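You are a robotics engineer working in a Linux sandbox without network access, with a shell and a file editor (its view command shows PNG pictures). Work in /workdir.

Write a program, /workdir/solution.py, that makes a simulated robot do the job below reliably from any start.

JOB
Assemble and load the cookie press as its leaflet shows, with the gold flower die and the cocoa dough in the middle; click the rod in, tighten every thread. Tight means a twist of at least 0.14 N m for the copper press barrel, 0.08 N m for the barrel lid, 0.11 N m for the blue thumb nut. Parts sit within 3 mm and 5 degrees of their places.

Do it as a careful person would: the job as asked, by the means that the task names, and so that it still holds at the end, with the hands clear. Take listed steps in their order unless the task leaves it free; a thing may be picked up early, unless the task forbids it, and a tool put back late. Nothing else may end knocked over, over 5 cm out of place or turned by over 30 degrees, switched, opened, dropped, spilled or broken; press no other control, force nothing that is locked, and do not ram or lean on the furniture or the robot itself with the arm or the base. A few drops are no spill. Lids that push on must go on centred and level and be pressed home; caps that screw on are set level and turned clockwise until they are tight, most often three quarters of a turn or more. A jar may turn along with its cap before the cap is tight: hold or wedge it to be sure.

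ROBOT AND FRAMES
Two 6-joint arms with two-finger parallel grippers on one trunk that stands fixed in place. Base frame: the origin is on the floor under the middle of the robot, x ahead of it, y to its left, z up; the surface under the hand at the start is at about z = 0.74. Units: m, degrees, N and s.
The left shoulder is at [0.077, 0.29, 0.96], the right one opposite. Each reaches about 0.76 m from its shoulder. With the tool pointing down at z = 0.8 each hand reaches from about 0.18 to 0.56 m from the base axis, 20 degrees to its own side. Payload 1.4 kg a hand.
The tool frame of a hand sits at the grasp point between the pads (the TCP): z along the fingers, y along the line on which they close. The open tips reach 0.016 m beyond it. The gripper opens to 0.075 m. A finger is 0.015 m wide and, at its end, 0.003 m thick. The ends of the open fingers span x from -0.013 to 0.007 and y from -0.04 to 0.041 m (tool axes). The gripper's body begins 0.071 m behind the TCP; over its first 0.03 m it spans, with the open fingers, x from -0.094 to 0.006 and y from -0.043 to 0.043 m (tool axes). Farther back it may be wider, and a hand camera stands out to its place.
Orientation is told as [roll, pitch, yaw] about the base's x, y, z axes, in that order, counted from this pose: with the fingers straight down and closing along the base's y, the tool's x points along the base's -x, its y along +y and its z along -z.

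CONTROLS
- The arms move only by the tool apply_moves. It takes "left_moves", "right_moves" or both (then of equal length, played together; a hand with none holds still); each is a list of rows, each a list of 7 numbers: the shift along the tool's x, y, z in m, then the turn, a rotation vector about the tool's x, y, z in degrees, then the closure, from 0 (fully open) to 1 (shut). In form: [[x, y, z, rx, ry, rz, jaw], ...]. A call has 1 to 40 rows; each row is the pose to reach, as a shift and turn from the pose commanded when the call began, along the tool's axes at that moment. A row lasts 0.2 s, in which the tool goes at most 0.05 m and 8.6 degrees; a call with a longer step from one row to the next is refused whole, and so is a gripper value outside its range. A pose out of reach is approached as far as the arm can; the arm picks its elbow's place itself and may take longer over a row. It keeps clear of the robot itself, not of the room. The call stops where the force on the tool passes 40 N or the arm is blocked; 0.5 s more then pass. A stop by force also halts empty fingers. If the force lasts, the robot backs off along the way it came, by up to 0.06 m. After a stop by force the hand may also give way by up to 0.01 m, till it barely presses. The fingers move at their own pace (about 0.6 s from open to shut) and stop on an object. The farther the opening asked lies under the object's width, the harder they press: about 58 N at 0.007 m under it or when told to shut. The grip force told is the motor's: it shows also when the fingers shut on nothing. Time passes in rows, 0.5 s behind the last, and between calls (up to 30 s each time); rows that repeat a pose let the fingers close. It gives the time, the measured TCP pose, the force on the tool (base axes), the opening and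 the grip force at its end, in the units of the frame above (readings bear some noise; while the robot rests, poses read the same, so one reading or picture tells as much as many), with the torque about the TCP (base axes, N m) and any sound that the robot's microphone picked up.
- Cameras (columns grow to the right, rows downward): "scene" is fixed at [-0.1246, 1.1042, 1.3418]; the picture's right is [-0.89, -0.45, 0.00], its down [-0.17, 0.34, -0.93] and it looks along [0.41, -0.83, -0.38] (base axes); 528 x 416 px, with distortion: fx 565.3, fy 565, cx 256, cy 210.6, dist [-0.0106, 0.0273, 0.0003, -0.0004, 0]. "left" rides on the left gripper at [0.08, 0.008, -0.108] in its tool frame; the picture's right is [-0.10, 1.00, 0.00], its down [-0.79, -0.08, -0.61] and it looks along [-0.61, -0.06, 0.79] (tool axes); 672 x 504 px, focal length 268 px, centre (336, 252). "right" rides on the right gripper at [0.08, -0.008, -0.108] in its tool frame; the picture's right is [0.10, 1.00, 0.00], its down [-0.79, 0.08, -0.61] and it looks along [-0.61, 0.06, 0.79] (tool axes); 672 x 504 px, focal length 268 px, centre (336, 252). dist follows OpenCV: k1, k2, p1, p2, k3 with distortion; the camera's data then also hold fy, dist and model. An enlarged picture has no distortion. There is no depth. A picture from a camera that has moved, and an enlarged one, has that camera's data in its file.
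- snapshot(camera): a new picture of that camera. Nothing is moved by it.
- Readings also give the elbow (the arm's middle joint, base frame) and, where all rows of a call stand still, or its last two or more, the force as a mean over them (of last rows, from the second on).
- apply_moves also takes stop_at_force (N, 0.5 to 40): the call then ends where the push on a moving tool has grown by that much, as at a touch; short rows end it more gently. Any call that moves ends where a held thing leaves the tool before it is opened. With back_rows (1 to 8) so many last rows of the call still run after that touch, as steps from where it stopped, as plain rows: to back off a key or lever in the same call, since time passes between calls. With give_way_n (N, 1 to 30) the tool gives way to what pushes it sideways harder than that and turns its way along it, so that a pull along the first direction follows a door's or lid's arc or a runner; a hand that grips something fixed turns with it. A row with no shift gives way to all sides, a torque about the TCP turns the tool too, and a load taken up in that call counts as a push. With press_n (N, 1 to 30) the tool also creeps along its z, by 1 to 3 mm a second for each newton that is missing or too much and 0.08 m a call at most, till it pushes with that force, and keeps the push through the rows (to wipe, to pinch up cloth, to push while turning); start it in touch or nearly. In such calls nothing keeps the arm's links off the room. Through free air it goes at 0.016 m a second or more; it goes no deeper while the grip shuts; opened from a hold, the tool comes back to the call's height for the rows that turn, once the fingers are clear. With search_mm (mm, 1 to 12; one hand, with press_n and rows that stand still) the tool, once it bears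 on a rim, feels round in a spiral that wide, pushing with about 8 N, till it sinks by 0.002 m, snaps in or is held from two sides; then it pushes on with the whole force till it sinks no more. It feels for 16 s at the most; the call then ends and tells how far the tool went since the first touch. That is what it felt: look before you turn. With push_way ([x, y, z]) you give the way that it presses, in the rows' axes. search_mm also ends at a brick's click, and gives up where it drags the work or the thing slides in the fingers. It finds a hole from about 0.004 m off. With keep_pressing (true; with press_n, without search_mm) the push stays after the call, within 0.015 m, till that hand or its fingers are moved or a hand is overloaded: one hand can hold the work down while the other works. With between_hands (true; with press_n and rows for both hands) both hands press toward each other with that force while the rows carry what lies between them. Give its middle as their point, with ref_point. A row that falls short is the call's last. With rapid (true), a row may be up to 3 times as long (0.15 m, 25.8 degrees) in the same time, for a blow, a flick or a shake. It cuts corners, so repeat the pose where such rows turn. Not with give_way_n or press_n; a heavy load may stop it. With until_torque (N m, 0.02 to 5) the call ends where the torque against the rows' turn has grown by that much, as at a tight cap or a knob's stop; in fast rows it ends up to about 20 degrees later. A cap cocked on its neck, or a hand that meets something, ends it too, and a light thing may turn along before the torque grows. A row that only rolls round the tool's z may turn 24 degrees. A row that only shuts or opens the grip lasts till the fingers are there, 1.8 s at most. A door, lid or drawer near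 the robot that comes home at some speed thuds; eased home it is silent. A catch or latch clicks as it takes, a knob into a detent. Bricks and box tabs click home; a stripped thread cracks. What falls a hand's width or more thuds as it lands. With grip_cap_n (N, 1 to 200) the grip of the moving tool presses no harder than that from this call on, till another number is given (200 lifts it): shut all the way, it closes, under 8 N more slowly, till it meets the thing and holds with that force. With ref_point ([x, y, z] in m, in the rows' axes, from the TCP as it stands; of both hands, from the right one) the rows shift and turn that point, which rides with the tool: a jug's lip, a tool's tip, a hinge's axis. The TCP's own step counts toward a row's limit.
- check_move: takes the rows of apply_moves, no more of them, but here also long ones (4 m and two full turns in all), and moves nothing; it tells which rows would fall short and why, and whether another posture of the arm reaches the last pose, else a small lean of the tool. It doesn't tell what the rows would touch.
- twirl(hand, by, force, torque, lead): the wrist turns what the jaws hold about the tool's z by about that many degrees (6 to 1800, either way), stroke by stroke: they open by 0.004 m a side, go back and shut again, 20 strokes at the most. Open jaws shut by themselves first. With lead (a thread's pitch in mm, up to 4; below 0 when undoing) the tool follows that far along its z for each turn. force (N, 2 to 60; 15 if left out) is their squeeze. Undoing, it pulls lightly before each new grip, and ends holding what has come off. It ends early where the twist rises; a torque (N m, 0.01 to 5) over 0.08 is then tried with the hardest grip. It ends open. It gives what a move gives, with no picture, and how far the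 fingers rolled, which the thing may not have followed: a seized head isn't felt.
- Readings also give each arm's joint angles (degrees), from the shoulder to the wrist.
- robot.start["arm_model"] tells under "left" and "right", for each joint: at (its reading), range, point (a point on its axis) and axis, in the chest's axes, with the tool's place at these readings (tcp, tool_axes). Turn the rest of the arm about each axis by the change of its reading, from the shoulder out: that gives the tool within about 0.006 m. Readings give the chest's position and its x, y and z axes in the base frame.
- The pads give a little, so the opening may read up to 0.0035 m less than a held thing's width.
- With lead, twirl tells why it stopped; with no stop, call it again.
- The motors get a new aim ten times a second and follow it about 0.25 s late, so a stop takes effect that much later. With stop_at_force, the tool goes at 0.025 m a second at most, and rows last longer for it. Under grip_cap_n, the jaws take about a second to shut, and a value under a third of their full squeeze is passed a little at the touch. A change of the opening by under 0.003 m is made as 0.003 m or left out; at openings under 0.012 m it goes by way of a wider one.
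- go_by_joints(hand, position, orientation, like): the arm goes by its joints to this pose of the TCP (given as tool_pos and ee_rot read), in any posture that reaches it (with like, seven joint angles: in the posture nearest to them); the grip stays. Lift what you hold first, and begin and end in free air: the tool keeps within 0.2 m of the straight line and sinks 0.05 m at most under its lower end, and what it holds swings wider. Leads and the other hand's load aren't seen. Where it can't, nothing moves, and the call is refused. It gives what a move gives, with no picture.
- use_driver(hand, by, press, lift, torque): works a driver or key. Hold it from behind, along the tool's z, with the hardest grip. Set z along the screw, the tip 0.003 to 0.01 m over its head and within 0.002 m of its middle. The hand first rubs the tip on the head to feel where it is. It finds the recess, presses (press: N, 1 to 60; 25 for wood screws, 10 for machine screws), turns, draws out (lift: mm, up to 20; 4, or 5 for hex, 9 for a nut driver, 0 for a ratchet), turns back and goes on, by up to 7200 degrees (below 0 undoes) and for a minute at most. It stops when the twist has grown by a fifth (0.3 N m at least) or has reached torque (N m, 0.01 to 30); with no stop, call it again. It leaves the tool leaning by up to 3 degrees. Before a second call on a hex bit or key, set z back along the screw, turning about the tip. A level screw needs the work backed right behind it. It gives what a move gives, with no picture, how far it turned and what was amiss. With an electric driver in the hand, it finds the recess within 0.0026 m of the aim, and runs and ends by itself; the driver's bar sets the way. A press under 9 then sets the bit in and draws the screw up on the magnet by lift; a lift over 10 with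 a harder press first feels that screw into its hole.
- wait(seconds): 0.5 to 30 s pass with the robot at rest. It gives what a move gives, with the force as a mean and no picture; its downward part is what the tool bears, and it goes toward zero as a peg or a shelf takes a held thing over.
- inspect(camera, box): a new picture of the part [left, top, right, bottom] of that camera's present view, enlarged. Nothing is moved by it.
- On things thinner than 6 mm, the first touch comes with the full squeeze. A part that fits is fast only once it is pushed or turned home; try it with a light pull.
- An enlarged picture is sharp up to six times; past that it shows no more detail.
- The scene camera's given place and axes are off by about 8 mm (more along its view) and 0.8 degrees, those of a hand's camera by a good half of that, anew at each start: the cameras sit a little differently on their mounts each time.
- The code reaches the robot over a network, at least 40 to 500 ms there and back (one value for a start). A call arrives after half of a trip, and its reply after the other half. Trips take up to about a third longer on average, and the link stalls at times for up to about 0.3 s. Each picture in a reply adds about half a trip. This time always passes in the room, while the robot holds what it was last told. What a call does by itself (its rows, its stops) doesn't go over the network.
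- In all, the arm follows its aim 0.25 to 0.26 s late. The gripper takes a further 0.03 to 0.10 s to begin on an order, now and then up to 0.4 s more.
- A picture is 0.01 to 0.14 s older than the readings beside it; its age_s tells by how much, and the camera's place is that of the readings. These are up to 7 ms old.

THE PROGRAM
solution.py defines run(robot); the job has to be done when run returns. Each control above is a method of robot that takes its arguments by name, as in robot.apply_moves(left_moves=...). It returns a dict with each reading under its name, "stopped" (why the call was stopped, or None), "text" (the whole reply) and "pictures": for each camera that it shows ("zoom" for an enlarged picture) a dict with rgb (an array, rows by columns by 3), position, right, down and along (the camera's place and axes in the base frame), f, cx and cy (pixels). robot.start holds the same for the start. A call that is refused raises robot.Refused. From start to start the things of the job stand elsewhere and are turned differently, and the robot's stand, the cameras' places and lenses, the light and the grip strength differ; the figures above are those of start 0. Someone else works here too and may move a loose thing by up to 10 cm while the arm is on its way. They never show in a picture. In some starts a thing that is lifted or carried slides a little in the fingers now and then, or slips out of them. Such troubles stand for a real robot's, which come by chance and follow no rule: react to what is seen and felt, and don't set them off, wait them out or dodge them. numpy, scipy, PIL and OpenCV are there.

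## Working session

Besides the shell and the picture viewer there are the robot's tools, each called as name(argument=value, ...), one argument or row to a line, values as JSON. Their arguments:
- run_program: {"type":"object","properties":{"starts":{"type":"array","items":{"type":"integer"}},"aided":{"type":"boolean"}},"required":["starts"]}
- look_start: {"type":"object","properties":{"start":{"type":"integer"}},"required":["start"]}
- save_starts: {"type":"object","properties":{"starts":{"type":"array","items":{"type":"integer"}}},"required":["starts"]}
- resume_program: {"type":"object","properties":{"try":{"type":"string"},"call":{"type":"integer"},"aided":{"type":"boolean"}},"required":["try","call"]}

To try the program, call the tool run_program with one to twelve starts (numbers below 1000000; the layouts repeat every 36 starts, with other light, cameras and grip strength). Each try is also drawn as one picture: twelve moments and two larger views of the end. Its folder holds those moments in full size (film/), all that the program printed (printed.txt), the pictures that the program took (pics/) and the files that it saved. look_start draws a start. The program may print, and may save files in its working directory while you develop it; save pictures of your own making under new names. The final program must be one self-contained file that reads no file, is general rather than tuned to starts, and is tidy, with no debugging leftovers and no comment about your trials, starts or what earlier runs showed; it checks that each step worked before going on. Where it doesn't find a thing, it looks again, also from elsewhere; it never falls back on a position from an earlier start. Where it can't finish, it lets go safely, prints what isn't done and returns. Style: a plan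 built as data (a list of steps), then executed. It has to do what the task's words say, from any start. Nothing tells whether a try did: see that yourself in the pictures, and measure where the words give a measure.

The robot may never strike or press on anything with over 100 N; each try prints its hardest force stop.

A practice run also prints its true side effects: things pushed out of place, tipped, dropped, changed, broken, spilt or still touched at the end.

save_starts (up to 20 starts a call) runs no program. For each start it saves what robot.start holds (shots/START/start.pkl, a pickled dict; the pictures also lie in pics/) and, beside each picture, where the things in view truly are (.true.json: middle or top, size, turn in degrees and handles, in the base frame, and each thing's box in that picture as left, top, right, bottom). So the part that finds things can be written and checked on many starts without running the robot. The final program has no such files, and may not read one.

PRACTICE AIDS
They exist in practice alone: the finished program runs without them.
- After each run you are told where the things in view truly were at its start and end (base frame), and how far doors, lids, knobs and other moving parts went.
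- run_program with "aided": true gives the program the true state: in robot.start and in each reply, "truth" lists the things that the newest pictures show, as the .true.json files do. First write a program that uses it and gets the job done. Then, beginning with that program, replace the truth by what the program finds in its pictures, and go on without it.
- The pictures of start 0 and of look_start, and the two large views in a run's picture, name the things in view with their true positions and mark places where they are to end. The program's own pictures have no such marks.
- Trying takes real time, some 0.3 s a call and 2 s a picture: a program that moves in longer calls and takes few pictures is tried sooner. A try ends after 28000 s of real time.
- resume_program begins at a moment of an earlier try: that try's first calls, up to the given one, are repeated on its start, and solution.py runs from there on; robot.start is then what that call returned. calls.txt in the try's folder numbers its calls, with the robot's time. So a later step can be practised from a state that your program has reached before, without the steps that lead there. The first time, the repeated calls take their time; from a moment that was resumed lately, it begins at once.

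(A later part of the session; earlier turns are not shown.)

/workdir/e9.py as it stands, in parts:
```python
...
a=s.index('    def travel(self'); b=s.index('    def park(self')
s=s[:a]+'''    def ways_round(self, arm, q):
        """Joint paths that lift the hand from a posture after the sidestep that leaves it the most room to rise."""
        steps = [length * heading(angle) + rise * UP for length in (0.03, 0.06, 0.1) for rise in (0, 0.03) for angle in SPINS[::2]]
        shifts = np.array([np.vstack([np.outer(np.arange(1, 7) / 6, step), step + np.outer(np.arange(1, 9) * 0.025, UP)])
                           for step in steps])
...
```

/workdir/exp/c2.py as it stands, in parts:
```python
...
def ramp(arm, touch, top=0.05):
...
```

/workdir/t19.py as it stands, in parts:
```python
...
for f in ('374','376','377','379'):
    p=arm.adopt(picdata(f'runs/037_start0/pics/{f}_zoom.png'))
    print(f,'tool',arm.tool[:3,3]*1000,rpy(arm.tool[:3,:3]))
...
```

View /workdir/v/a.png

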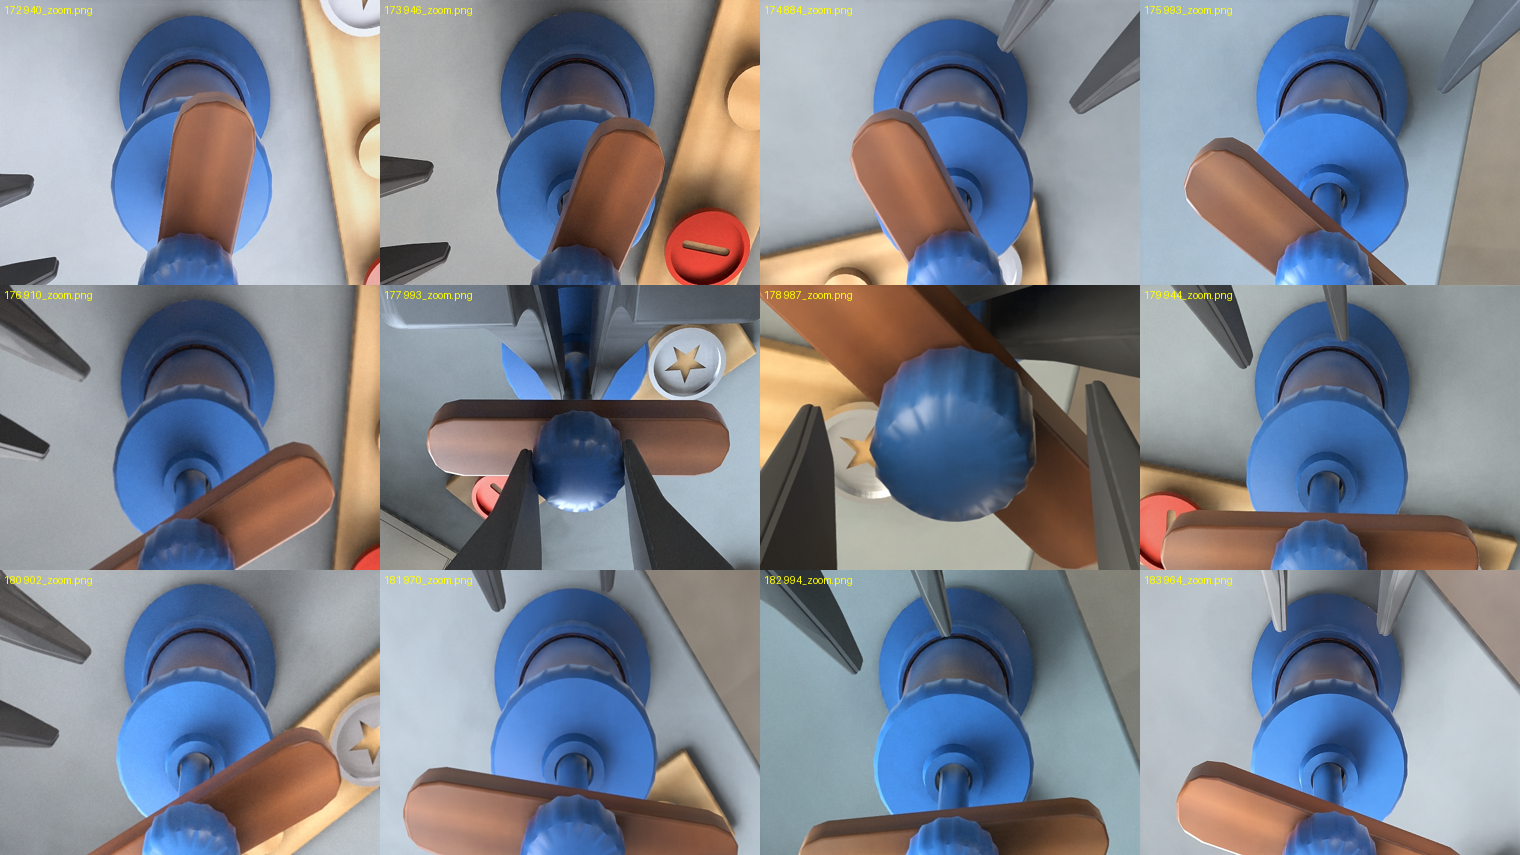

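run_program(
  starts=[184,185,186,187,188,189,190,191,192,193,194,195],
)

```text
start 184: the program ran to its end; ended at 1484 s after 864 calls; force stops 0; side effects: none; picture: runs/129_start184/film.png
truly, at the start (base frame, m): cookie press foot middle [0.404, 0.074, 0.756], turned -175.0 degrees; flower die middle [0.396, 0.369, 0.763], turned -91.0 degrees; honey dough round middle [0.366, -0.102, 0.759], turned -101.0 degrees; cocoa dough round middle [0.312, -0.056, 0.759], turned -101.0 degrees; honey dough round middle [0.299, -0.126, 0.759], turned -101.0 degrees; press piston middle [0.515, 0.087, 0.753], turned -83.0 degrees; press handle middle [0.604, -0.112, 0.746], turned -19.0 degrees; copper press barrel middle [0.53, 0.21, 0.765], turned 46.0 degrees; piston rod middle [0.561, -0.018, 0.795], turned -83.0 degrees; barrel lid middle [0.312, 0.196, 0.751], turned -14.0 degrees; blue thumb nut middle [0.42, 0.178, 0.748], turned 113.0 degrees; dough plate middle [0.326, -0.094, 0.746], turned -101.0 degrees; star die middle [0.316, 0.37, 0.763], turned -91.0 degrees; die holder middle [0.396, 0.369, 0.75], turned -91.0 degrees; rod holder middle [0.561, -0.018, 0.756], turned -83.0 degrees; ribbon die middle [0.476, 0.369, 0.763], turned -91.0 degrees
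truly, at the end (base frame, m): cookie press foot middle [0.377, 0.28, 0.756], turned 165.0 degrees; flower die middle [0.378, 0.28, 0.76], turned -109.0 degrees; press piston middle [0.377, 0.279, 0.861], turned -78.0 degrees; press handle middle [0.377, 0.279, 0.937], turned 105.0 degrees; copper press barrel middle [0.377, 0.28, 0.82], turned 75.0 degrees; piston rod middle [0.377, 0.279, 0.906], turned -76.0 degrees; barrel lid middle [0.377, 0.28, 0.876], turned -32.0 degrees; blue thumb nut middle [0.377, 0.279, 0.952], turned 101.0 degrees; star die middle [0.316, 0.37, 0.763], turned -91.0 degrees; die holder middle [0.396, 0.369, 0.75], turned -91.0 degrees; ribbon die middle [0.476, 0.369, 0.763], turned -91.0 degrees; sugar bee middle [0.495, 0.51, 0.764], turned 0.0 degrees; sugar flower middle [0.495, 0.555, 0.762], turned 0.0 degrees; sugar bee middle [0.495, 0.6, 0.764], turned 0.0 degrees; sugar flower middle [0.495, 0.645, 0.762], turned 0.0 degrees; pick holder middle [0.495, 0.645, 0.752], turned -90.0 degrees
The cookie press is assembled and loaded.

start 185: the program ran to its end; ended at 662 s after 431 calls; force stops 0; side effects: cp dough3 broken; picture: runs/129_start185/film.png
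truly, at the start (base frame, m): cookie press foot middle [0.572, -0.137, 0.756], turned 54.0 degrees; flower die middle [0.422, 0.176, 0.763], turned -100.0 degrees; honey dough round middle [0.376, -0.182, 0.759], turned -90.0 degrees; cocoa dough round middle [0.314, -0.146, 0.759], turned -90.0 degrees; honey dough round middle [0.314, -0.218, 0.759], turned -90.0 degrees; press piston middle [0.393, 0.036, 0.753], turned -57.0 degrees; press handle middle [0.589, -0.022, 0.746], turned -66.0 degrees; copper press barrel middle [0.44, 0.325, 0.765], turned 8.0 degrees; piston rod middle [0.456, -0.044, 0.795], turned -87.0 degrees; barrel lid middle [0.229, 0.016, 0.751], turned -57.0 degrees; blue thumb nut middle [0.213, -0.199, 0.748], turned 65.0 degrees; sugar bee middle [0.495, 0.41, 0.764], turned 0.0 degrees; sugar flower middle [0.495, 0.455, 0.762], turned 0.0 degrees; star die middle [0.343, 0.19, 0.763], turned -100.0 degrees; dough plate middle [0.335, -0.182, 0.746], turned -90.0 degrees; pick holder middle [0.495, 0.545, 0.752], turned -90.0 degrees
truly, at the end (base frame, m): cookie press foot middle [0.312, 0.347, 0.756], turned 146.0 degrees; flower die middle [0.313, 0.348, 0.76], turned -75.0 degrees; press piston middle [0.311, 0.347, 0.835], turned -54.0 degrees; press handle middle [0.589, -0.022, 0.746], turned -66.0 degrees; copper press barrel middle [0.312, 0.347, 0.82], turned -69.0 degrees; piston rod middle [0.312, 0.346, 0.88], turned -27.0 degrees; barrel lid middle [0.229, 0.016, 0.751], turned -57.0 degrees; blue thumb nut middle [0.213, -0.199, 0.748], turned 65.0 degrees; sugar bee middle [0.495, 0.41, 0.764], turned 0.0 degrees; sugar flower middle [0.495, 0.455, 0.762], turned 0.0 degrees; sugar bee middle [0.495, 0.5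, 0.764], turned 0.0 degrees; star die middle [0.343, 0.19, 0.763], turned -100.0 degrees; dough plate middle [0.335, -0.182, 0.746], turned -90.0 degrees; pick holder middle [0.495, 0.545, 0.752], turned -90.0 degrees; die holder middle [0.422, 0.176, 0.75], turned -100.0 degrees; honey-topped comb cake middle [0.58, 0.486, 0.756], turned -90.0 degrees
Stopped: something has broken. Not done: insert lid, screw lid, inspect rod, insert handle, insert nut, screw nut, leave press

start 186: the program ran to its end; ended at 1444 s after 911 calls; force stops 0; side effects: none; picture: runs/129_start186/film.png
truly, at the start (base frame, m): cookie press foot middle [0.444, 0.049, 0.756], turned 152.0 degrees; flower die middle [0.452, 0.28, 0.763], turned -88.0 degrees; honey dough round middle [0.447, -0.124, 0.759], turned -101.0 degrees; cocoa dough round middle [0.393, -0.078, 0.759], turned -101.0 degrees; honey dough round middle [0.38, -0.148, 0.759], turned -101.0 degrees; press piston middle [0.466, 0.383, 0.753], turned -42.0 degrees; press handle middle [0.635, -0.172, 0.746], turned -93.0 degrees; copper press barrel middle [0.609, 0.048, 0.765], turned -64.0 degrees; piston rod middle [0.573, -0.053, 0.795], turned -88.0 degrees; barrel lid middle [0.552, 0.177, 0.751], turned -43.0 degrees; blue thumb nut middle [0.407, 0.2, 0.748], turned -99.0 degrees; dough plate middle [0.406, -0.117, 0.746], turned -101.0 degrees; star die middle [0.372, 0.277, 0.763], turned -88.0 degrees; die holder middle [0.452, 0.28, 0.75], turned -88.0 degrees; ribbon die middle [0.532, 0.283, 0.763], turned -88.0 degrees; rod holder middle [0.573, -0.053, 0.756], turned -88.0 degrees
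truly, at the end (base frame, m): cookie press foot middle [0.336, 0.354, 0.756], turned -72.0 degrees; flower die middle [0.336, 0.353, 0.76], turned -78.0 degrees; honey dough round middle [0.336, 0.355, 0.833], turned -46.0 degrees; cocoa dough round middle [0.337, 0.354, 0.804], turned -40.0 degrees; honey dough round middle [0.336, 0.353, 0.775], turned -25.0 degrees; press piston middle [0.336, 0.353, 0.861], turned -20.0 degrees; press handle middle [0.336, 0.354, 0.937], turned -52.0 degrees; copper press barrel middle [0.336, 0.354, 0.82], turned -61.0 degrees; piston rod middle [0.336, 0.353, 0.906], turned -52.0 degrees; barrel lid middle [0.336, 0.354, 0.876], turned -14.0 degrees; blue thumb nut middle [0.336, 0.353, 0.952], turned -73.0 degrees; star die middle [0.372, 0.277, 0.763], turned -88.0 degrees; die holder middle [0.452, 0.28, 0.75], turned -88.0 degrees; sugar bee middle [0.545, 0.46, 0.764], turned 0.0 degrees; sugar flower middle [0.545, 0.505, 0.762], turned 0.0 degrees; ribbon die middle [0.532, 0.283, 0.763], turned -88.0 degrees
stand foot: the foot is not where it was
The cookie press is assembled and loaded.

start 187: the program ran to its end; ended at 750 s after 459 calls; force stops 0; side effects: cp dough1 broken; picture: runs/129_start187/film.png
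truly, at the start (base frame, m): cookie press foot middle [0.458, 0.019, 0.756], turned -114.0 degrees; flower die middle [0.435, 0.272, 0.763], turned -90.0 degrees; honey dough round middle [0.397, -0.141, 0.759], turned -89.0 degrees; cocoa dough round middle [0.335, -0.107, 0.759], turned -89.0 degrees; honey dough round middle [0.336, -0.178, 0.759], turned -89.0 degrees; press piston middle [0.548, 0.385, 0.753], turned 41.0 degrees; press handle middle [0.559, -0.202, 0.746], turned -33.0 degrees; copper press barrel middle [0.446, 0.186, 0.765], turned 21.0 degrees; piston rod middle [0.57, -0.072, 0.795], turned -72.0 degrees; barrel lid middle [0.331, 0.014, 0.751], turned 71.0 degrees; blue thumb nut middle [0.338, 0.097, 0.748], turned -56.0 degrees; star die middle [0.355, 0.272, 0.763], turned -90.0 degrees; dough plate middle [0.356, -0.142, 0.746], turned -89.0 degrees; die holder middle [0.435, 0.272, 0.75], turned -90.0 degrees; ribbon die middle [0.515, 0.272, 0.763], turned -90.0 degrees; rod holder middle [0.57, -0.072, 0.756], turned -72.0 degrees
truly, at the end (base frame, m): cookie press foot middle [0.308, 0.187, 0.756], turned -126.0 degrees; flower die middle [0.308, 0.187, 0.76], turned -137.0 degrees; press piston middle [0.307, 0.187, 0.836], turned 27.0 degrees; press handle middle [0.559, -0.202, 0.746], turned -33.0 degrees; copper press barrel middle [0.308, 0.187, 0.82], turned 63.0 degrees; piston rod middle [0.305, 0.188, 0.881], turned -33.0 degrees; barrel lid middle [0.331, 0.014, 0.751], turned 71.0 degrees; blue thumb nut middle [0.338, 0.097, 0.748], turned -56.0 degrees; star die middle [0.355, 0.272, 0.763], turned -90.0 degrees; die holder middle [0.435, 0.272, 0.75], turned -90.0 degrees; sugar bee middle [0.545, 0.46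, 0.764], turned 0.0 degrees; ribbon die middle [0.515, 0.272, 0.763], turned -90.0 degrees; dough plate middle [0.356, -0.142, 0.746], turned -89.0 degrees; pick holder middle [0.545, 0.595, 0.752], turned -90.0 degrees
stand foot: the left arm was stopped: stopped in row 1 (left hand): the held thing left the tool; the commanded pose is now the measured one
Stopped: something has broken. Not done: insert lid, screw lid, inspect rod, insert handle, insert nut, screw nut, leave press

start 188: the program ran to its end; ended at 1734 s after 1115 calls; force stops 0; side effects: none; picture: runs/129_start188/film.png
truly, at the start (base frame, m): cookie press foot middle [0.473, 0.13, 0.756], turned 169.0 degrees; flower die middle [0.461, 0.271, 0.763], turned -76.0 degrees; honey dough round middle [0.458, -0.05, 0.759], turned -101.0 degrees; cocoa dough round middle [0.404, -0.003, 0.759], turned -101.0 degrees; honey dough round middle [0.391, -0.073, 0.759], turned -101.0 degrees; press piston middle [0.354, 0.168, 0.753], turned 146.0 degrees; press handle middle [0.578, 0.109, 0.746], turned -42.0 degrees; copper press barrel middle [0.659, 0.335, 0.765], turned -100.0 degrees; piston rod middle [0.573, 0.015, 0.795], turned -85.0 degrees; barrel lid middle [0.381, 0.377, 0.751], turned 170.0 degrees; blue thumb nut middle [0.566, -0.15, 0.748], turned 143.0 degrees; dough plate middle [0.418, -0.042, 0.746], turned -101.0 degrees; star die middle [0.383, 0.252, 0.763], turned -76.0 degrees; die holder middle [0.461, 0.271, 0.75], turned -76.0 degrees; rod holder middle [0.573, 0.015, 0.756], turned -85.0 degrees; ribbon die middle [0.539, 0.291, 0.763], turned -76.0 degrees
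truly, at the end (base frame, m): cookie press foot middle [0.354, 0.337, 0.756], turned -110.0 degrees; flower die middle [0.355, 0.337, 0.76], turned -67.0 degrees; honey dough round middle [0.354, 0.336, 0.833], turned 34.0 degrees; cocoa dough round middle [0.356, 0.336, 0.804], turned -52.0 degrees; press piston middle [0.355, 0.337, 0.861], turned 146.0 degrees; press handle middle [0.355, 0.337, 0.937], turned -4.0 degrees; copper press barrel middle [0.354, 0.337, 0.82], turned -71.0 degrees; piston rod middle [0.355, 0.337, 0.906], turned -94.0 degrees; barrel lid middle [0.354, 0.337, 0.876], turned 145.0 degrees; blue thumb nut middle [0.355, 0.337, 0.952], turned -101.0 degrees; star die middle [0.383, 0.252, 0.763], turned -76.0 degrees; die holder middle [0.461, 0.271, 0.75], turned -76.0 degrees; ribbon die middle [0.539, 0.291, 0.763], turned -76.0 degrees; sugar bee middle [0.595, 0.51, 0.764], turned 0.0 degrees; sugar flower middle [0.595, 0.555, 0.762], turned 0.0 degrees; sugar bee middle [0.595, 0.6, 0.764], turned 0.0 degrees
screw nut: the nut is not screwed home
screw nut: the nut is not screwed home
The cookie press is assembled and loaded.

start 189: the program ran to its end; ended at 1850 s after 1267 calls; force stops 0; side effects: none; picture: runs/129_start189/film.png
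truly, at the start (base frame, m): cookie press foot middle [0.367, 0.166, 0.756], turned -114.0 degrees; flower die middle [0.462, 0.36, 0.763], turned -58.0 degrees; honey dough round middle [0.415, -0.069, 0.759], turned -77.0 degrees; cocoa dough round middle [0.347, -0.048, 0.759], turned -77.0 degrees; honey dough round middle [0.363, -0.118, 0.759], turned -77.0 degrees; press piston middle [0.63, 0.11, 0.753], turned -19.0 degrees; press handle middle [0.563, -0.132, 0.746], turned 37.0 degrees; copper press barrel middle [0.583, 0.207, 0.765], turned 150.0 degrees; piston rod middle [0.591, -0.027, 0.795], turned -69.0 degrees; barrel lid middle [0.538, 0.081, 0.751], turned -115.0 degrees; blue thumb nut middle [0.3, 0.26, 0.748], turned -131.0 degrees; dough plate middle [0.375, -0.078, 0.746], turned -77.0 degrees; star die middle [0.394, 0.317, 0.763], turned -58.0 degrees; die holder middle [0.462, 0.36, 0.75], turned -58.0 degrees; ribbon die middle [0.529, 0.403, 0.763], turned -58.0 degrees; rod holder middle [0.591, -0.027, 0.756], turned -69.0 degrees
truly, at the end (base frame, m): cookie press foot middle [0.338, 0.182, 0.756], turned -109.0 degrees; flower die middle [0.338, 0.181, 0.76], turned -64.0 degrees; press piston middle [0.339, 0.182, 0.861], turned -40.0 degrees; press handle middle [0.339, 0.182, 0.937], turned -50.0 degrees; copper press barrel middle [0.338, 0.182, 0.82], turned 78.0 degrees; piston rod middle [0.339, 0.182, 0.906], turned -50.0 degrees; barrel lid middle [0.338, 0.182, 0.876], turned -120.0 degrees; blue thumb nut middle [0.339, 0.182, 0.952], turned -160.0 degrees; star die middle [0.394, 0.317, 0.763], turned -58.0 degrees; die holder middle [0.462, 0.36, 0.75], turned -58.0 degrees; ribbon die middle [0.529, 0.403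, 0.763], turned -58.0 degrees; sugar bee middle [0.545, 0.51, 0.764], turned 0.0 degrees; sugar flower middle [0.545, 0.555, 0.762], turned 0.0 degrees; sugar bee middle [0.545, 0.6, 0.764], turned 0.0 degrees; sugar flower middle [0.545, 0.645, 0.762], turned 0.0 degrees; dough plate middle [0.375, -0.078, 0.746], turned -77.0 degrees
insert die: the left arm was stopped: stopped in row 11 (left hand): the held thing left the tool; the commanded pose is now the measured one
insert die: the die is not between the fingers
insert die: the die is not between the fingers
insert die: the left arm was stopped: stopped in row 9 (left hand): the held thing left the tool; the commanded pose is now the measured one
The cookie press is assembled and loaded.

start 190: the program ran to its end; ended at 687 s after 483 calls; force stops 0; side effects: cp dough1 broken; picture: runs/129_start190/film.png
truly, at the start (base frame, m): cookie press foot middle [0.572, 0.155, 0.756], turned 82.0 degrees; flower die middle [0.491, 0.308, 0.763], turned -88.0 degrees; honey dough round middle [0.431, -0.045, 0.759], turned -95.0 degrees; cocoa dough round middle [0.373, -0.004, 0.759], turned -95.0 degrees; honey dough round middle [0.367, -0.075, 0.759], turned -95.0 degrees; press piston middle [0.322, 0.168, 0.753], turned -61.0 degrees; press handle middle [0.54, -0.103, 0.746], turned 147.0 degrees; copper press barrel middle [0.291, 0.332, 0.765], turned -100.0 degrees; piston rod middle [0.565, -0.013, 0.795], turned -95.0 degrees; barrel lid middle [0.411, 0.15, 0.751], turned -38.0 degrees; blue thumb nut middle [0.268, 0.029, 0.748], turned -115.0 degrees; dough plate middle [0.39, -0.041, 0.746], turned -95.0 degrees; star die middle [0.411, 0.305, 0.763], turned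 -88.0 degrees; die holder middle [0.491, 0.308, 0.75], turned -88.0 degrees; rod holder middle [0.565, -0.013, 0.756], turned -95.0 degrees; ribbon die middle [0.571, 0.311, 0.763], turned -88.0 degrees
truly, at the end (base frame, m): cookie press foot middle [0.317, 0.202, 0.756], turned 76.0 degrees; flower die middle [0.318, 0.202, 0.76], turned -144.0 degrees; press piston middle [0.316, 0.201, 0.839], turned -7.0 degrees; press handle middle [0.54, -0.103, 0.746], turned 147.0 degrees; copper press barrel middle [0.317, 0.202, 0.82], turned 97.0 degrees; piston rod middle [0.31, 0.192, 0.882], turned -11.0 degrees; barrel lid middle [0.411, 0.15, 0.751], turned -38.0 degrees; blue thumb nut middle [0.268, 0.029, 0.748], turned -115.0 degrees; star die middle [0.411, 0.305, 0.763], turned -88.0 degrees; die holder middle [0.491, 0.308, 0.75], turned -88.0 degrees; ribbon die middle [0.571, 0.311, 0.763], turned -88.0 degrees; dough plate middle [0.39, -0.041, 0.746], turned -95.0 degrees
Stopped: something has broken. Not done: insert lid, screw lid, inspect rod, insert handle, insert nut, screw nut, leave press

start 191: the program ran to its end; ended at 1409 s after 1031 calls; force stops 0; side effects: none; picture: runs/129_start191/film.png
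truly, at the start (base frame, m): cookie press foot middle [0.304, 0.153, 0.756], turned -156.0 degrees; flower die middle [0.49, 0.291, 0.763], turned -88.0 degrees; honey dough round middle [0.424, -0.103, 0.759], turned -92.0 degrees; cocoa dough round middle [0.363, -0.065, 0.759], turned -92.0 degrees; honey dough round middle [0.361, -0.136, 0.759], turned -92.0 degrees; press piston middle [0.405, 0.209, 0.753], turned 45.0 degrees; press handle middle [0.569, -0.204, 0.746], turned 160.0 degrees; copper press barrel middle [0.59, 0.002, 0.765], turned -46.0 degrees; piston rod middle [0.528, -0.114, 0.795], turned -80.0 degrees; barrel lid middle [0.568, 0.127, 0.751], turned 45.0 degrees; blue thumb nut middle [0.443, 0.057, 0.748], turned -53.0 degrees; dough plate middle [0.383, -0.102, 0.746], turned -92.0 degrees; rod holder middle [0.528, -0.114, 0.756], turned -80.0 degrees; star die middle [0.41, 0.289, 0.763], turned -88.0 degrees; die holder middle [0.49, 0.291, 0.75], turned -88.0 degrees
truly, at the end (base frame, m): cookie press foot middle [0.322, 0.16, 0.756], turned -159.0 degrees; flower die middle [0.323, 0.161, 0.76], turned -122.0 degrees; press piston middle [0.322, 0.159, 0.861], turned 45.0 degrees; press handle middle [0.322, 0.16, 0.937], turned -50.0 degrees; copper press barrel middle [0.322, 0.16, 0.82], turned 46.0 degrees; piston rod middle [0.322, 0.159, 0.906], turned -51.0 degrees; barrel lid middle [0.322, 0.16, 0.876], turned 27.0 degrees; blue thumb nut middle [0.322, 0.159, 0.952], turned -135.0 degrees; star die middle [0.41, 0.289, 0.763], turned -88.0 degrees; die holder middle [0.49, 0.291, 0.75], turned -88.0 degrees; sugar bee middle [0.545, 0.46, 0.764], turned 0.0 degrees; sugar flower middle [0.545, 0.505, 0.762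], turned 0.0 degrees; sugar bee middle [0.545, 0.55, 0.764], turned 0.0 degrees; ribbon die middle [0.57, 0.294, 0.763], turned -88.0 degrees; sugar flower middle [0.545, 0.595, 0.762], turned 0.0 degrees; dough plate middle [0.383, -0.102, 0.746], turned -92.0 degrees
screw nut: the rod slips in the fingers
The cookie press is assembled and loaded.

start 192: the program ran to its end; ended at 1419 s after 944 calls; force stops 0; side effects: none; picture: runs/129_start192/film.png
truly, at the start (base frame, m): cookie press foot middle [0.453, 0.105, 0.756], turned 10.0 degrees; flower die middle [0.471, 0.326, 0.763], turned -89.0 degrees; honey dough round middle [0.442, -0.085, 0.759], turned -90.0 degrees; cocoa dough round middle [0.381, -0.05, 0.759], turned -90.0 degrees; honey dough round middle [0.381, -0.121, 0.759], turned -90.0 degrees; press piston middle [0.478, 0.211, 0.753], turned 72.0 degrees; press handle middle [0.349, 0.063, 0.746], turned -128.0 degrees; copper press barrel middle [0.661, 0.308, 0.765], turned 62.0 degrees; piston rod middle [0.555, 0.026, 0.795], turned -78.0 degrees; barrel lid middle [0.523, 0.415, 0.751], turned 19.0 degrees; blue thumb nut middle [0.626, 0.094, 0.748], turned 4.0 degrees; dough plate middle [0.401, -0.085, 0.746], turned -90.0 degrees; star die middle [0.391, 0.324, 0.763], turned -89.0 degrees; die holder middle [0.471, 0.326, 0.75], turned -89.0 degrees; rod holder middle [0.555, 0.026, 0.756], turned -78.0 degrees; ribbon die middle [0.551, 0.328, 0.763], turned -89.0 degrees
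truly, at the end (base frame, m): cookie press foot middle [0.364, 0.235, 0.756], turned -12.0 degrees; flower die middle [0.365, 0.235, 0.76], turned -129.0 degrees; honey dough round middle [0.365, 0.236, 0.833], turned -70.0 degrees; press piston middle [0.365, 0.236, 0.861], turned 2.0 degrees; press handle middle [0.365, 0.236, 0.937], turned -5.0 degrees; copper press barrel middle [0.364, 0.235, 0.82], turned -112.0 degrees; piston rod middle [0.365, 0.236, 0.906], turned -95.0 degrees; barrel lid middle [0.364, 0.235, 0.876], turned -18.0 degrees; blue thumb nut middle [0.365, 0.236, 0.952], turned -21.0 degrees; star die middle [0.391, 0.324, 0.763], turned -89.0 degrees; die holder middle [0.471, 0.326, 0.75], turned -89.0 degrees; ribbon die middle [0.551, 0.328, 0.763], turned -89.0 degrees; sugar bee middle [0.595, 0.51, 0.764], turned 0.0 degrees; sugar flower middle [0.595, 0.555, 0.762], turned 0.0 degrees; dough plate middle [0.401, -0.085, 0.746], turned -90.0 degrees; sugar bee middle [0.595, 0.6, 0.764], turned 0.0 degrees
The cookie press is assembled and loaded.

start 193: the program ran to its end; ended at 1374 s after 902 calls; force stops 0; side effects: none; picture: runs/129_start193/film.png
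truly, at the start (base frame, m): cookie press foot middle [0.417, 0.039, 0.756], turned -88.0 degrees; flower die middle [0.383, 0.265, 0.763], turned -60.0 degrees; honey dough round middle [0.347, -0.103, 0.759], turned -87.0 degrees; cocoa dough round middle [0.284, -0.071, 0.759], turned -87.0 degrees; honey dough round middle [0.287, -0.142, 0.759], turned -87.0 degrees; press piston middle [0.494, 0.088, 0.753], turned 89.0 degrees; press handle middle [0.549, -0.131, 0.746], turned -114.0 degrees; copper press barrel middle [0.574, 0.094, 0.765], turned -48.0 degrees; piston rod middle [0.54, -0.024, 0.795], turned -111.0 degrees; barrel lid middle [0.339, 0.128, 0.751], turned -177.0 degrees; blue thumb nut middle [0.296, 0.022, 0.748], turned -128.0 degrees; star die middle [0.314, 0.225, 0.763], turned -60.0 degrees; dough plate middle [0.306, -0.105, 0.746], turned -87.0 degrees; die holder middle [0.383, 0.265, 0.75], turned -60.0 degrees; ribbon die middle [0.452, 0.305, 0.763], turned -60.0 degrees; rod holder middle [0.54, -0.024, 0.756], turned -111.0 degrees
truly, at the end (base frame, m): cookie press foot middle [0.349, 0.337, 0.756], turned -117.0 degrees; flower die middle [0.35, 0.337, 0.76], turned -82.0 degrees; press piston middle [0.35, 0.336, 0.861], turned 45.0 degrees; press handle middle [0.35, 0.337, 0.937], turned -3.0 degrees; copper press barrel middle [0.349, 0.337, 0.82], turned -77.0 degrees; piston rod middle [0.35, 0.336, 0.906], turned -93.0 degrees; barrel lid middle [0.349, 0.337, 0.876], turned -152.0 degrees; blue thumb nut middle [0.35, 0.336, 0.952], turned -106.0 degrees; ribbon die middle [0.452, 0.305, 0.763], turned -60.0 degrees; star die middle [0.314, 0.225, 0.763], turned -60.0 degrees; die holder middle [0.383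, 0.265, 0.75], turned -60.0 degrees; sugar bee middle [0.495, 0.46, 0.764], turned 0.0 degrees; pick holder middle [0.495, 0.595, 0.752], turned -90.0 degrees; dough plate middle [0.306, -0.105, 0.746], turned -87.0 degrees
insert honey: the left arm was stopped: stopped in row 3 (left hand): the held thing left the tool; the commanded pose is now the measured one
The cookie press is assembled and loaded.

start 194: the program ran to its end; ended at 682 s after 452 calls; force stops 0; side effects: cp dough3 broken; picture: runs/129_start194/film.png
truly, at the start (base frame, m): cookie press foot middle [0.288, 0.029, 0.756], turned 7.0 degrees; flower die middle [0.406, 0.233, 0.763], turned -98.0 degrees; honey dough round middle [0.359, -0.205, 0.759], turned -96.0 degrees; cocoa dough round middle [0.301, -0.163, 0.759], turned -96.0 degrees; honey dough round middle [0.294, -0.234, 0.759], turned -96.0 degrees; press piston middle [0.236, 0.188, 0.753], turned 40.0 degrees; press handle middle [0.499, -0.176, 0.746], turned 154.0 degrees; copper press barrel middle [0.398, 0.015, 0.765], turned 82.0 degrees; piston rod middle [0.54, -0.081, 0.795], turned -63.0 degrees; barrel lid middle [0.505, 0.107, 0.751], turned 126.0 degrees; blue thumb nut middle [0.327, -0.046, 0.748], turned 175.0 degrees; dough plate middle [0.318, -0.2, 0.746], turned -96.0 degrees; star die middle [0.327, 0.244, 0.763], turned -98.0 degrees; die holder middle [0.406, 0.233, 0.75], turned -98.0 degrees; rod holder middle [0.54, -0.081, 0.756], turned -63.0 degrees; ribbon die middle [0.485, 0.222, 0.763], turned -98.0 degrees
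truly, at the end (base frame, m): cookie press foot middle [0.377, 0.32, 0.756], turned 81.0 degrees; flower die middle [0.378, 0.32, 0.76], turned -65.0 degrees; honey dough round middle [-10.75, 1.6, -59.985], turned -37.0 degrees; press piston middle [0.376, 0.32, 0.837], turned 65.0 degrees; press handle middle [0.499, -0.176, 0.746], turned 154.0 degrees; copper press barrel middle [0.377, 0.32, 0.82], turned 66.0 degrees; piston rod middle [0.369, 0.317, 0.881], turned -35.0 degrees; barrel lid middle [0.505, 0.107, 0.751], turned 126.0 degrees; blue thumb nut middle [0.327, -0.046, 0.748], turned 175.0 degrees; star die middle [0.327, 0.244, 0.763], turned -98.0 degrees; sugar bee middle [0.495, 0.41, 0.764], turned 0.0 degrees; sugar flower middle [0.495, 0.455, 0.762], turned 0.0 degrees; sugar bee middle [0.495, 0.5, 0.764], turned 0.0 degrees; die holder middle [0.406, 0.233, 0.75], turned -98.0 degrees; dough plate middle [0.318, -0.2, 0.746], turned -96.0 degrees; pick holder middle [0.495, 0.545, 0.752], turned -90.0 degrees
stand foot: the foot is not where it was
Stopped: something has broken. Not done: insert lid, screw lid, inspect rod, insert handle, insert nut, screw nut, leave press

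start 195: the program ran to its end; ended at 1472 s after 995 calls; force stops 0; side effects: none; picture: runs/129_start195/film.png
truly, at the start (base frame, m): cookie press foot middle [0.521, 0.004, 0.756], turned 104.0 degrees; flower die middle [0.33, 0.26, 0.763], turned -92.0 degrees; honey dough round middle [0.353, -0.156, 0.759], turned -95.0 degrees; cocoa dough round middle [0.295, -0.115, 0.759], turned -95.0 degrees; honey dough round middle [0.288, -0.186, 0.759], turned -95.0 degrees; press piston middle [0.287, 0.086, 0.753], turned 141.0 degrees; press handle middle [0.522, -0.187, 0.746], turned 15.0 degrees; copper press barrel middle [0.418, 0.379, 0.765], turned 7.0 degrees; piston rod middle [0.493, -0.114, 0.795], turned -71.0 degrees; barrel lid middle [0.457, 0.122, 0.751], turned -111.0 degrees; blue thumb nut middle [0.298, 0.015, 0.748], turned -132.0 degrees; dough plate middle [0.312, -0.152, 0.746], turned -95.0 degrees; star die middle [0.25, 0.263, 0.763], turned -92.0 degrees; die holder middle [0.33, 0.26, 0.75], turned -92.0 degrees; rod holder middle [0.493, -0.114, 0.756], turned -71.0 degrees; ribbon die middle [0.41, 0.257, 0.763], turned -92.0 degrees
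truly, at the end (base frame, m): cookie press foot middle [0.338, 0.172, 0.756], turned 89.0 degrees; cocoa dough round middle [0.339, 0.172, 0.804], turned -65.0 degrees; honey dough round middle [0.337, 0.172, 0.833], turned -156.0 degrees; press piston middle [0.339, 0.171, 0.861], turned 180.0 degrees; press handle middle [0.339, 0.171, 0.937], turned -15.0 degrees; copper press barrel middle [0.338, 0.172, 0.82], turned 60.0 degrees; piston rod middle [0.339, 0.171, 0.906], turned -21.0 degrees; barrel lid middle [0.338, 0.172, 0.876], turned -83.0 degrees; blue thumb nut middle [0.339, 0.171, 0.952], turned -105.0 degrees; star die middle [0.25, 0.263, 0.763], turned -92.0 degrees; die holder middle [0.33, 0.26, 0.75], turned -92.0 degrees; ribbon die middle [0.41, 0.257, 0.763], turned -92.0 degrees; sugar bee middle [0.495, 0.46, 0.764], turned 0.0 degrees; sugar flower middle [0.495, 0.505, 0.762], turned 0.0 degrees; sugar bee middle [0.495, 0.55, 0.764], turned 0.0 degrees; dough plate middle [0.312, -0.152, 0.746], turned -95.0 degrees
insert honey: the left arm was stopped: stopped in row 9 (left hand): the held thing left the tool; the commanded pose is now the measured one
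insert honey: the honey is not where it was
screw nut: the handle is not on the rod
screw nut: the handle is not on the rod
screw nut: the handle is not on the rod
screw nut: the handle is not on the rod
The cookie press is assembled and loaded.
```

```bash
cd /workdir
for b in $(ls runs | cut -d_ -f1 | sort -u | awk '$1>=104'); do n=$(ls -d runs/${b}_* | wc -l); t=$(ls runs/${b}_*/trace.txt 2>/dev/null | wc -l); echo -n "$b:$n/$t "; done; echo; grep 'flick\|HEARD' runs/123_start167/trace.txt | tail -5; for s in 185 187 190 194; do echo $s; tail -12 runs/129_start$s/calls.txt | tr '\n' ';'; echo; done; ls runs/129_start195/pics | sort -n | tail -130 | tr '\n' ' ' | sed 's/_zoom.png//g; s/[0-9]*_zoom.json//g'
```

```text
104:1/1 105:1/1 106:12/12 107:1/1 108:1/1 109:1/1 110:12/12 111:12/12 112:1/1 113:1/1 114:12/12 115:12/12 116:10/0 117:1/1 118:1/1 119:12/12 120:1/1 121:1/1 122:12/0 123:2/2 124:1/1 125:1/1 126:1/1 127:10/10 128:12/0 129:12/0 
[421]   flick bottom -19.6
[422]   flick bottom -20.3
[423]   flick bottom -21.0
[424]   HEARD heard: crash, snap
[424]   flick bottom -21.7
185
420 647.7 s apply_moves;421 649.0 s apply_moves;422 651.5 s apply_moves;423 651.8 s inspect;424 652.2 s inspect;425 655.0 s apply_moves;426 655.2 s inspect;427 655.7 s inspect;428 656.9 s apply_moves;429 657.8 s apply_moves;430 659.7 s apply_moves;431 661.9 s apply_moves;
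187
448 725.3 s apply_moves;449 728.2 s apply_moves;450 728.5 s inspect;451 729.2 s inspect;452 737.1 s apply_moves;453 741.1 s apply_moves;454 741.4 s inspect;455 742.0 s inspect;456 743.2 s apply_moves;457 744.2 s apply_moves;458 746.2 s apply_moves;459 750.3 s apply_moves;
190
472 665.9 s apply_moves;473 666.1 s inspect;474 666.4 s inspect;475 674.1 s apply_moves;476 677.6 s apply_moves;477 677.7 s inspect;478 678.1 s inspect;479 679.4 s apply_moves;480 680.3 s apply_moves;481 681.2 s apply_moves;482 683.0 s apply_moves;483 686.5 s apply_moves;
194
441 668.1 s apply_moves;442 670.3 s apply_moves;443 670.5 s inspect;444 670.8 s inspect;445 674.1 s apply_moves;446 674.3 s inspect;447 674.6 s inspect;448 675.6 s apply_moves;449 676.4 s apply_moves;450 678.2 s apply_moves;451 680.1 s apply_moves;452 682.3 s apply_moves;
 741  744  747  756  757  759  760  765  767  769  771  772  774  776  777  779  781  788  790  796  797  800  810  818  827  835  844  854  862  872  881  891  900  911  920  928  937  946  955  960 968_right.json 968_right.png 970_right.json 970_right.png 972_right.json 972_right.png  976  977 981_right.json 981_right.png 983_right.json 983_right.png 985_right.json 985_right.png  988  989 993_right.json 993_right.png 995_right.json 995_right.png 997_right.json 997_right.png  1001  1002 1006_right.json 1006_right.png 1008_right.json 1008_right.png 1010_right.json 1010_right.png  1013  1015  1021  1022  1025  1048  1049 
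```

```bash
cd /workdir && python3 - <<'E'
import glob
from PIL import Image, ImageDraw
M=Image.new('RGB',(4*380,2*285))
for k,s in enumerate([946,955,960,976,977,1002,1022,1049]):
    f=glob.glob(f'runs/129_start195/pics/{s}_*.png')[0]
    im=Image.open(f).convert('RGB').resize((380,285)); ImageDraw.Draw(im).text((4,4),f'{f.split("/")[-1]}',fill=(255,255,0))
    M.paste(im,(k%4*380,k//4*285))
M.save('v/a.png')
E
sed -n '895,995p' runs/129_start195/calls.txt | awk '{printf "%s:%s:%s ", $1,$2,substr($4,1,3)}'
```

```text
895:1246.0:app 896:1247.7:app 897:1249.2:app 898:1250.1:app 899:1251.4:app 900:1252.9:app 901:1253.0:ins 902:1254.1:app 903:1255.0:app 904:1256.7:app 905:1257.6:app 906:1257.7:ins 907:1259.0:app 908:1260.4:app 909:1261.9:app 910:1263.2:app 911:1266.5:app 912:1272.0:app 913:1280.2:app 914:1280.3:sna 915:1288.7:app 916:1288.9:sna 917:1291.5:app 918:1291.7:sna 919:1297.1:app 920:1301.2:app 921:1301.4:ins 922:1301.9:ins 923:1306.4:app 924:1315.1:app 925:1316.8:app 926:1317.0:sna 927:1325.4:app 928:1325.6:sna 929:1328.2:app 930:1328.4:sna 931:1333.8:app 932:1337.9:app 933:1338.0:ins 934:1338.5:ins 935:1342.9:app 936:1351.6:app 937:1353.1:app 938:1353.3:sna 939:1361.7:app 940:1361.9:sna 941:1364.5:app 942:1364.7:sna 943:1370.0:app 944:1374.2:app 945:1374.3:ins 946:1374.8:ins 947:1379.2:app 948:1387.9:app 949:1389.4:app 950:1389.6:sna 951:1398.0:app 952:1398.2:sna 953:1400.8:app 954:1400.9:sna 955:1410.2:app 956:1412.6:app 957:1412.8:ins 958:1415.5:app 959:1415.7:ins 960:1417.8:app 961:1418.7:app 962:1419.6:app 963:1420.9:app 964:1424.8:app 965:1425.0:ins 966:1425.4:ins 967:1427.5:app 968:1429.3:app 969:1429.5:ins 970:1430.5:app 971:1431.4:app 972:1433.6:app 973:1434.6:app 974:1435.5:app 975:1436.4:app 976:1437.3:app 977:1438.2:app 978:1439.1:app 979:1440.3:wai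 980:1441.2:app 981:1442.0:app 982:1442.9:app 983:1444.1:wai 984:1445.2:app 985:1446.1:app 986:1447.3:app 987:1449.0:app 988:1452.1:app 989:1453.4:app 990:1456.8:app 991:1456.9:ins 992:1457.4:ins 993:1461.4:app 994:1470.2:app 995:1471.5:app 
```

View /workdir/v/a.png

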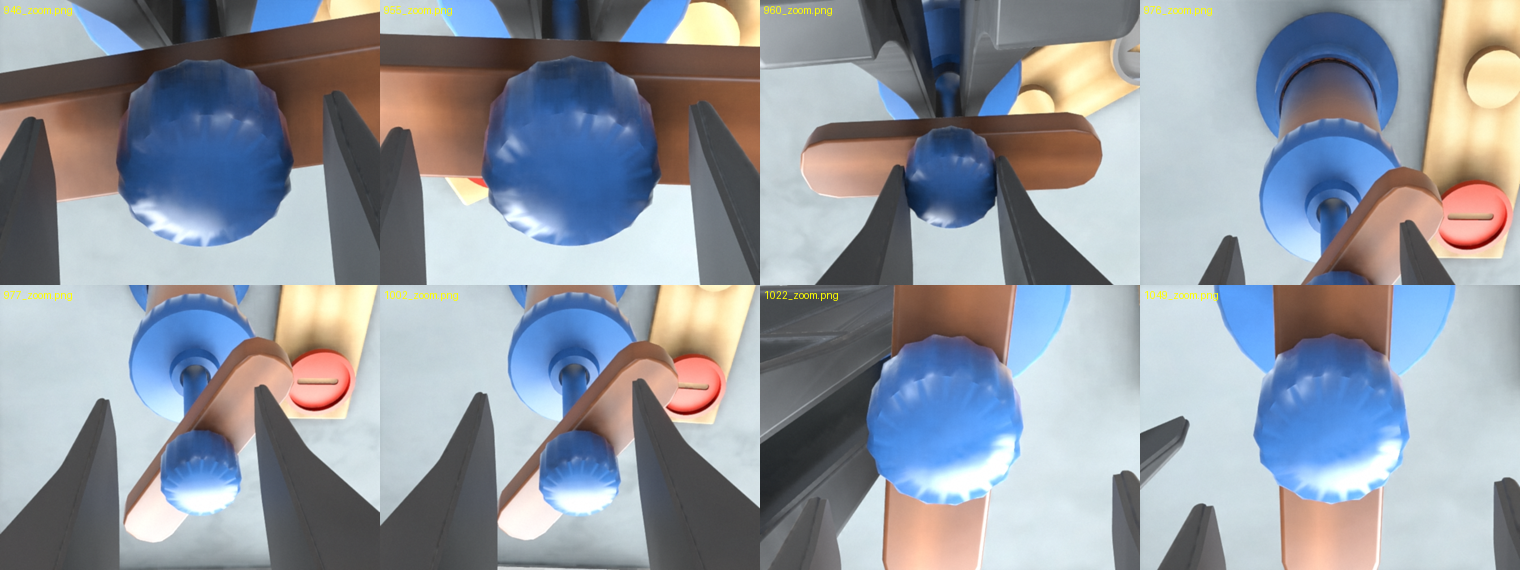

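```bash
cd /workdir && cat dv.py | head -40; grep -n "def locate" -A42 src/edges.py; grep -n "^class Picture" -A22 src/edges.py; cat runs/129_start195/pics/960_zoom.json | tr -d ' \n'; grep -n "def patches" -A32 src/sight.py
```

```text
import sys,json,pickle,glob,os,time
_S=os.environ.get('SRC','src')
for _m in open(f'/workdir/{_S}/ORDER').read().split(): exec(compile(open(f'/workdir/{_S}/{_m}.py').read(),f'/workdir/{_S}/{_m}.py','exec'))
_s=open('/workdir/exp/dev.py').read(); exec(_s[_s.index('NAMES ='):_s.index('def tell_truth')]); exec(_s[_s.index('def draw'):_s.index('_find =')])
from PIL import Image
np.set_printoptions(precision=2,suppress=True,linewidth=200)
def picdata(f):
    d=json.load(open(f[:-4]+'.json')); d['rgb']=np.array(Image.open(f).convert('RGB')); return d
def loadpic(f):
    d=picdata(f); p=Picture(d); p.T=camera_pose(d); p.name=f
    return p
def loadlog(run):
    L=[]; f=open(run+'/log.pkl','rb')
    while True:
        try: L.append(pickle.load(f))
        except EOFError: return L
class Fake:
    def __init__(s,run):
        s.L=loadlog(run); s.start=dict(s.L[0][3]); s.start['pictures']={h:picdata(f'{run}/pics/000_{h}.png') for h in ('left','right')}
def savemont(imgs,out='v/a.png',cols=3,scale=1):
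    if scale!=1: imgs=[cv2.resize(i,None,fx=scale,fy=scale,interpolation=cv2.INTER_AREA) for i in imgs]
    h=max(i.shape[0] for i in imgs); w=max(i.shape[1] for i in imgs); rows=(len(imgs)+cols-1)//cols
    M=np.zeros((h*rows,w*cols,3),np.uint8)
    for k,i in enumerate(imgs): M[(k//cols)*h:(k//cols)*h+i.shape[0],(k%cols)*w:(k%cols)*w+i.shape[1]]=i
    Image.fromarray(M).save(out)
class Loader(pickle.Unpickler):
    def persistent_load(self, p):
        return None if p[0] in('robot','none') else PARTS[p[1]] if p[0] == 'part' else globals()[p[1]]
def loadstate(f):
    job=Loader(open(f,'rb')).load()[1]; job.__dict__.setdefault('lost', None); job.world.__dict__.setdefault('shunned', []); return job
def picfiles(run,L):
    fs=sorted([f for f in glob.glob(run+'/pics/*.png') if not os.path.basename(f).startswith('000')],key=lambda f:int(os.path.basename(f).split('_')[0]))
    return dict(zip([x[0] for x in L if x[1] in('inspect','snapshot')],fs))
253:def locate(picture, body, guess, frame, spread, covers=(), count=3):
254-    """Fit a rigid body, a list of (shape, pose), to the picture's edges.
255-
256-    guess is its likely pose; spread gives how far it may be off along and about the axes of frame."""
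257-    spread = np.asarray(spread, float)
258-
259-    def placed(x):
260-        T = frame @ pose(x[:3], rot(x[3:])) @ inv(frame) @ guess
261-        return T, [(shape, T @ at) for shape, at in body]
262-
263-    fits, solids = [], placed(np.zeros(6))[1]
264-    expected = visible_edges(picture, solids, covers)
265-    for shift, step in likely_shifts(picture, solids, expected, frame, spread[:3], count):
266-        x = np.r_[shift, np.zeros(3)]
267-        reaches = [int(r) for r in np.rint(np.geomspace(max(2 * step, 2 + picture.zoom), 2, 7))] + [2, 2]
268-        for k, reach in enumerate(reaches):
269-            T, solids = placed(x)
270-            poses = [at for _, at in solids]
271-            if k in (0, 4):
272-                owner, points, tangents = visible_edges(picture, solids, covers)
273-            if len(owner) < 12:
274-                break
275-            pixels, normals = edge_pixels(picture, poses, owner, points, tangents)
276-            offset, sure = nearest_edges(picture, pixels, normals, reach)
277-            weight = sure / (1 + (offset / (0.3 * reach)) ** 2)
278-            seen = np.einsum("nij,nj->ni", np.array(poses)[owner, :3, :3], points) + np.array(poses)[owner, :3, 3]
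279-            pull = np.c_[normals, -np.sum(normals * seen[:, :2], 1) / seen[:, 2]] * picture.f / seen[:, 2:]
280-            J = np.hstack([pull @ frame[:3, :3], np.cross(seen - apply(frame, x[:3]), pull) @ frame[:3, :3]])
281-            noise = (0.2 * reach) ** 2 + (6e-5 * picture.f / seen[:, 2].mean()) ** 2
282-            weight = weight / noise * min(0.5, 60 / len(weight))
283-            H = J.T @ (weight[:, None] * J) + np.diag(spread ** -2)
284-            x = x + np.linalg.solve(H, J.T @ (weight * offset) - x / spread ** 2)
285-        else:
286-            near = math.hypot(0.85, 1.8e-4 * picture.f / seen[:, 2].mean())
287-            support = np.sum(sure * np.exp(-0.5 * (offset / near) ** 2)) / max(len(owner), 0.4 * len(expected[0]))
288-            length = 3.0 * len(owner) * seen[:, 2].mean() / picture.f
289-            fits.append(Fit(placed(x)[0], support, length, np.sum((x / spread) ** 2)))
290-    return best_of(fits)
6:class Picture:
7-    """One picture with its pinhole data. Points are given in the camera's frame."""
8-
9-    def __init__(self, data):
10-        self.rgb = np.asarray(data["rgb"])[..., :3]
11-        self.f, self.centre = data["f"], np.array([data["cx"], data["cy"]]) - 0.5
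12-        self.size = np.array(self.rgb.shape[1::-1])
13-        self.zoom = self.f / 267.6
14-        self.maps = {}
15-
16-    @functools.lru_cache(maxsize=2)
17-    def smooth(self):
18-        return cv2.GaussianBlur(self.rgb.astype(np.float32), (0, 0), 0.8)
19-
20-    @functools.lru_cache(maxsize=1)
21-    def slopes(self):
22-        """Products of the colour's slopes in x and y: xx, yy and xy."""
23-        gx, gy = (cv2.Sobel(self.smooth(), cv2.CV_32F, dx, 1 - dx, scale=1 / 8) for dx in (1, 0))
24-        return [cv2.transform(a * b, np.ones((1, 3))) for a, b in ((gx, gx), (gy, gy), (gx, gy))]
25-
26-    @functools.cached_property
27-    def grain(self):
28-        xx, yy, _ = self.slopes()
{"position":[0.2862,0.1036,1.0718],"right":[-0.7819,0.6233,-0.0034],"down":[0.483,0.6095,0.6286],"along":[0.3939,0.4899,-0.7777],"f":864.5,"cx":316.6,"cy":407.1,"age_s":0.112}41:def patches(pictures, look, count, near=None):
42-    """Level poses (best first) at which a patch of the look's colour and size stands out from what is round it."""
43-    share, _ = colour_map(pictures, look.height, look.colour)
44-    length, width = look.size
45-    half = int((length / 2 + 0.02) / CELL)
46-    offsets = np.dstack(np.mgrid[-half:half + 1, -half:half + 1]) * CELL
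47-    yaws = np.radians(np.arange(0, 180, 1 / length if length > width else 180))
48-    scores = []
49-    for yaw in yaws:
50-        along, across = np.moveaxis(np.abs(offsets @ rot(yaw * UP)[:2, :2]), -1, 0)
51-        out = np.hypot(np.maximum(along - (length - width) / 2, 0), across) - width / 2
52-        inside, rim = out < -0.001, (out > 0.004) & (out < 0.016)
53-        scores.append(cv2.filter2D(share, -1, (inside / inside.sum() - rim / rim.sum()).astype(np.float32)))
54-    best, way = np.max(scores, 0), np.argmax(scores, 0)
55-    if near is not None:
56-        best[np.linalg.norm(GRID - near[0][:2], axis=-1) > near[1]] = 0
57-    found = []
58-    while len(found) < count and best.max() > 0.15:
59-        at = np.unravel_index(best.argmax(), best.shape)
60-        found.append((pose([*GRID[at], TABLE], rot(yaws[way[at]] * UP)), best[at]))
61-        best[np.linalg.norm(GRID - GRID[at], axis=-1) < 0.4 * length + 0.01] = 0
62-    return found
63-
64-
65-class Look:
66-    """How a thing shows from above: a test of its colour, its size and the height it shows at (mm), the least merit
67-    with which a patch counts as this thing, the ways it may lie, and those in which it lies only after a fall."""
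68-
69-    def __init__(self, colour, size, height, least, lies=(np.eye(4),), fallen=()):
70-        self.colour, self.least, self.lies, self.fallen = colour, least, lies, fallen
71-        self.size, self.height = np.array(size) / 1000, height / 1000
72-
73-
```

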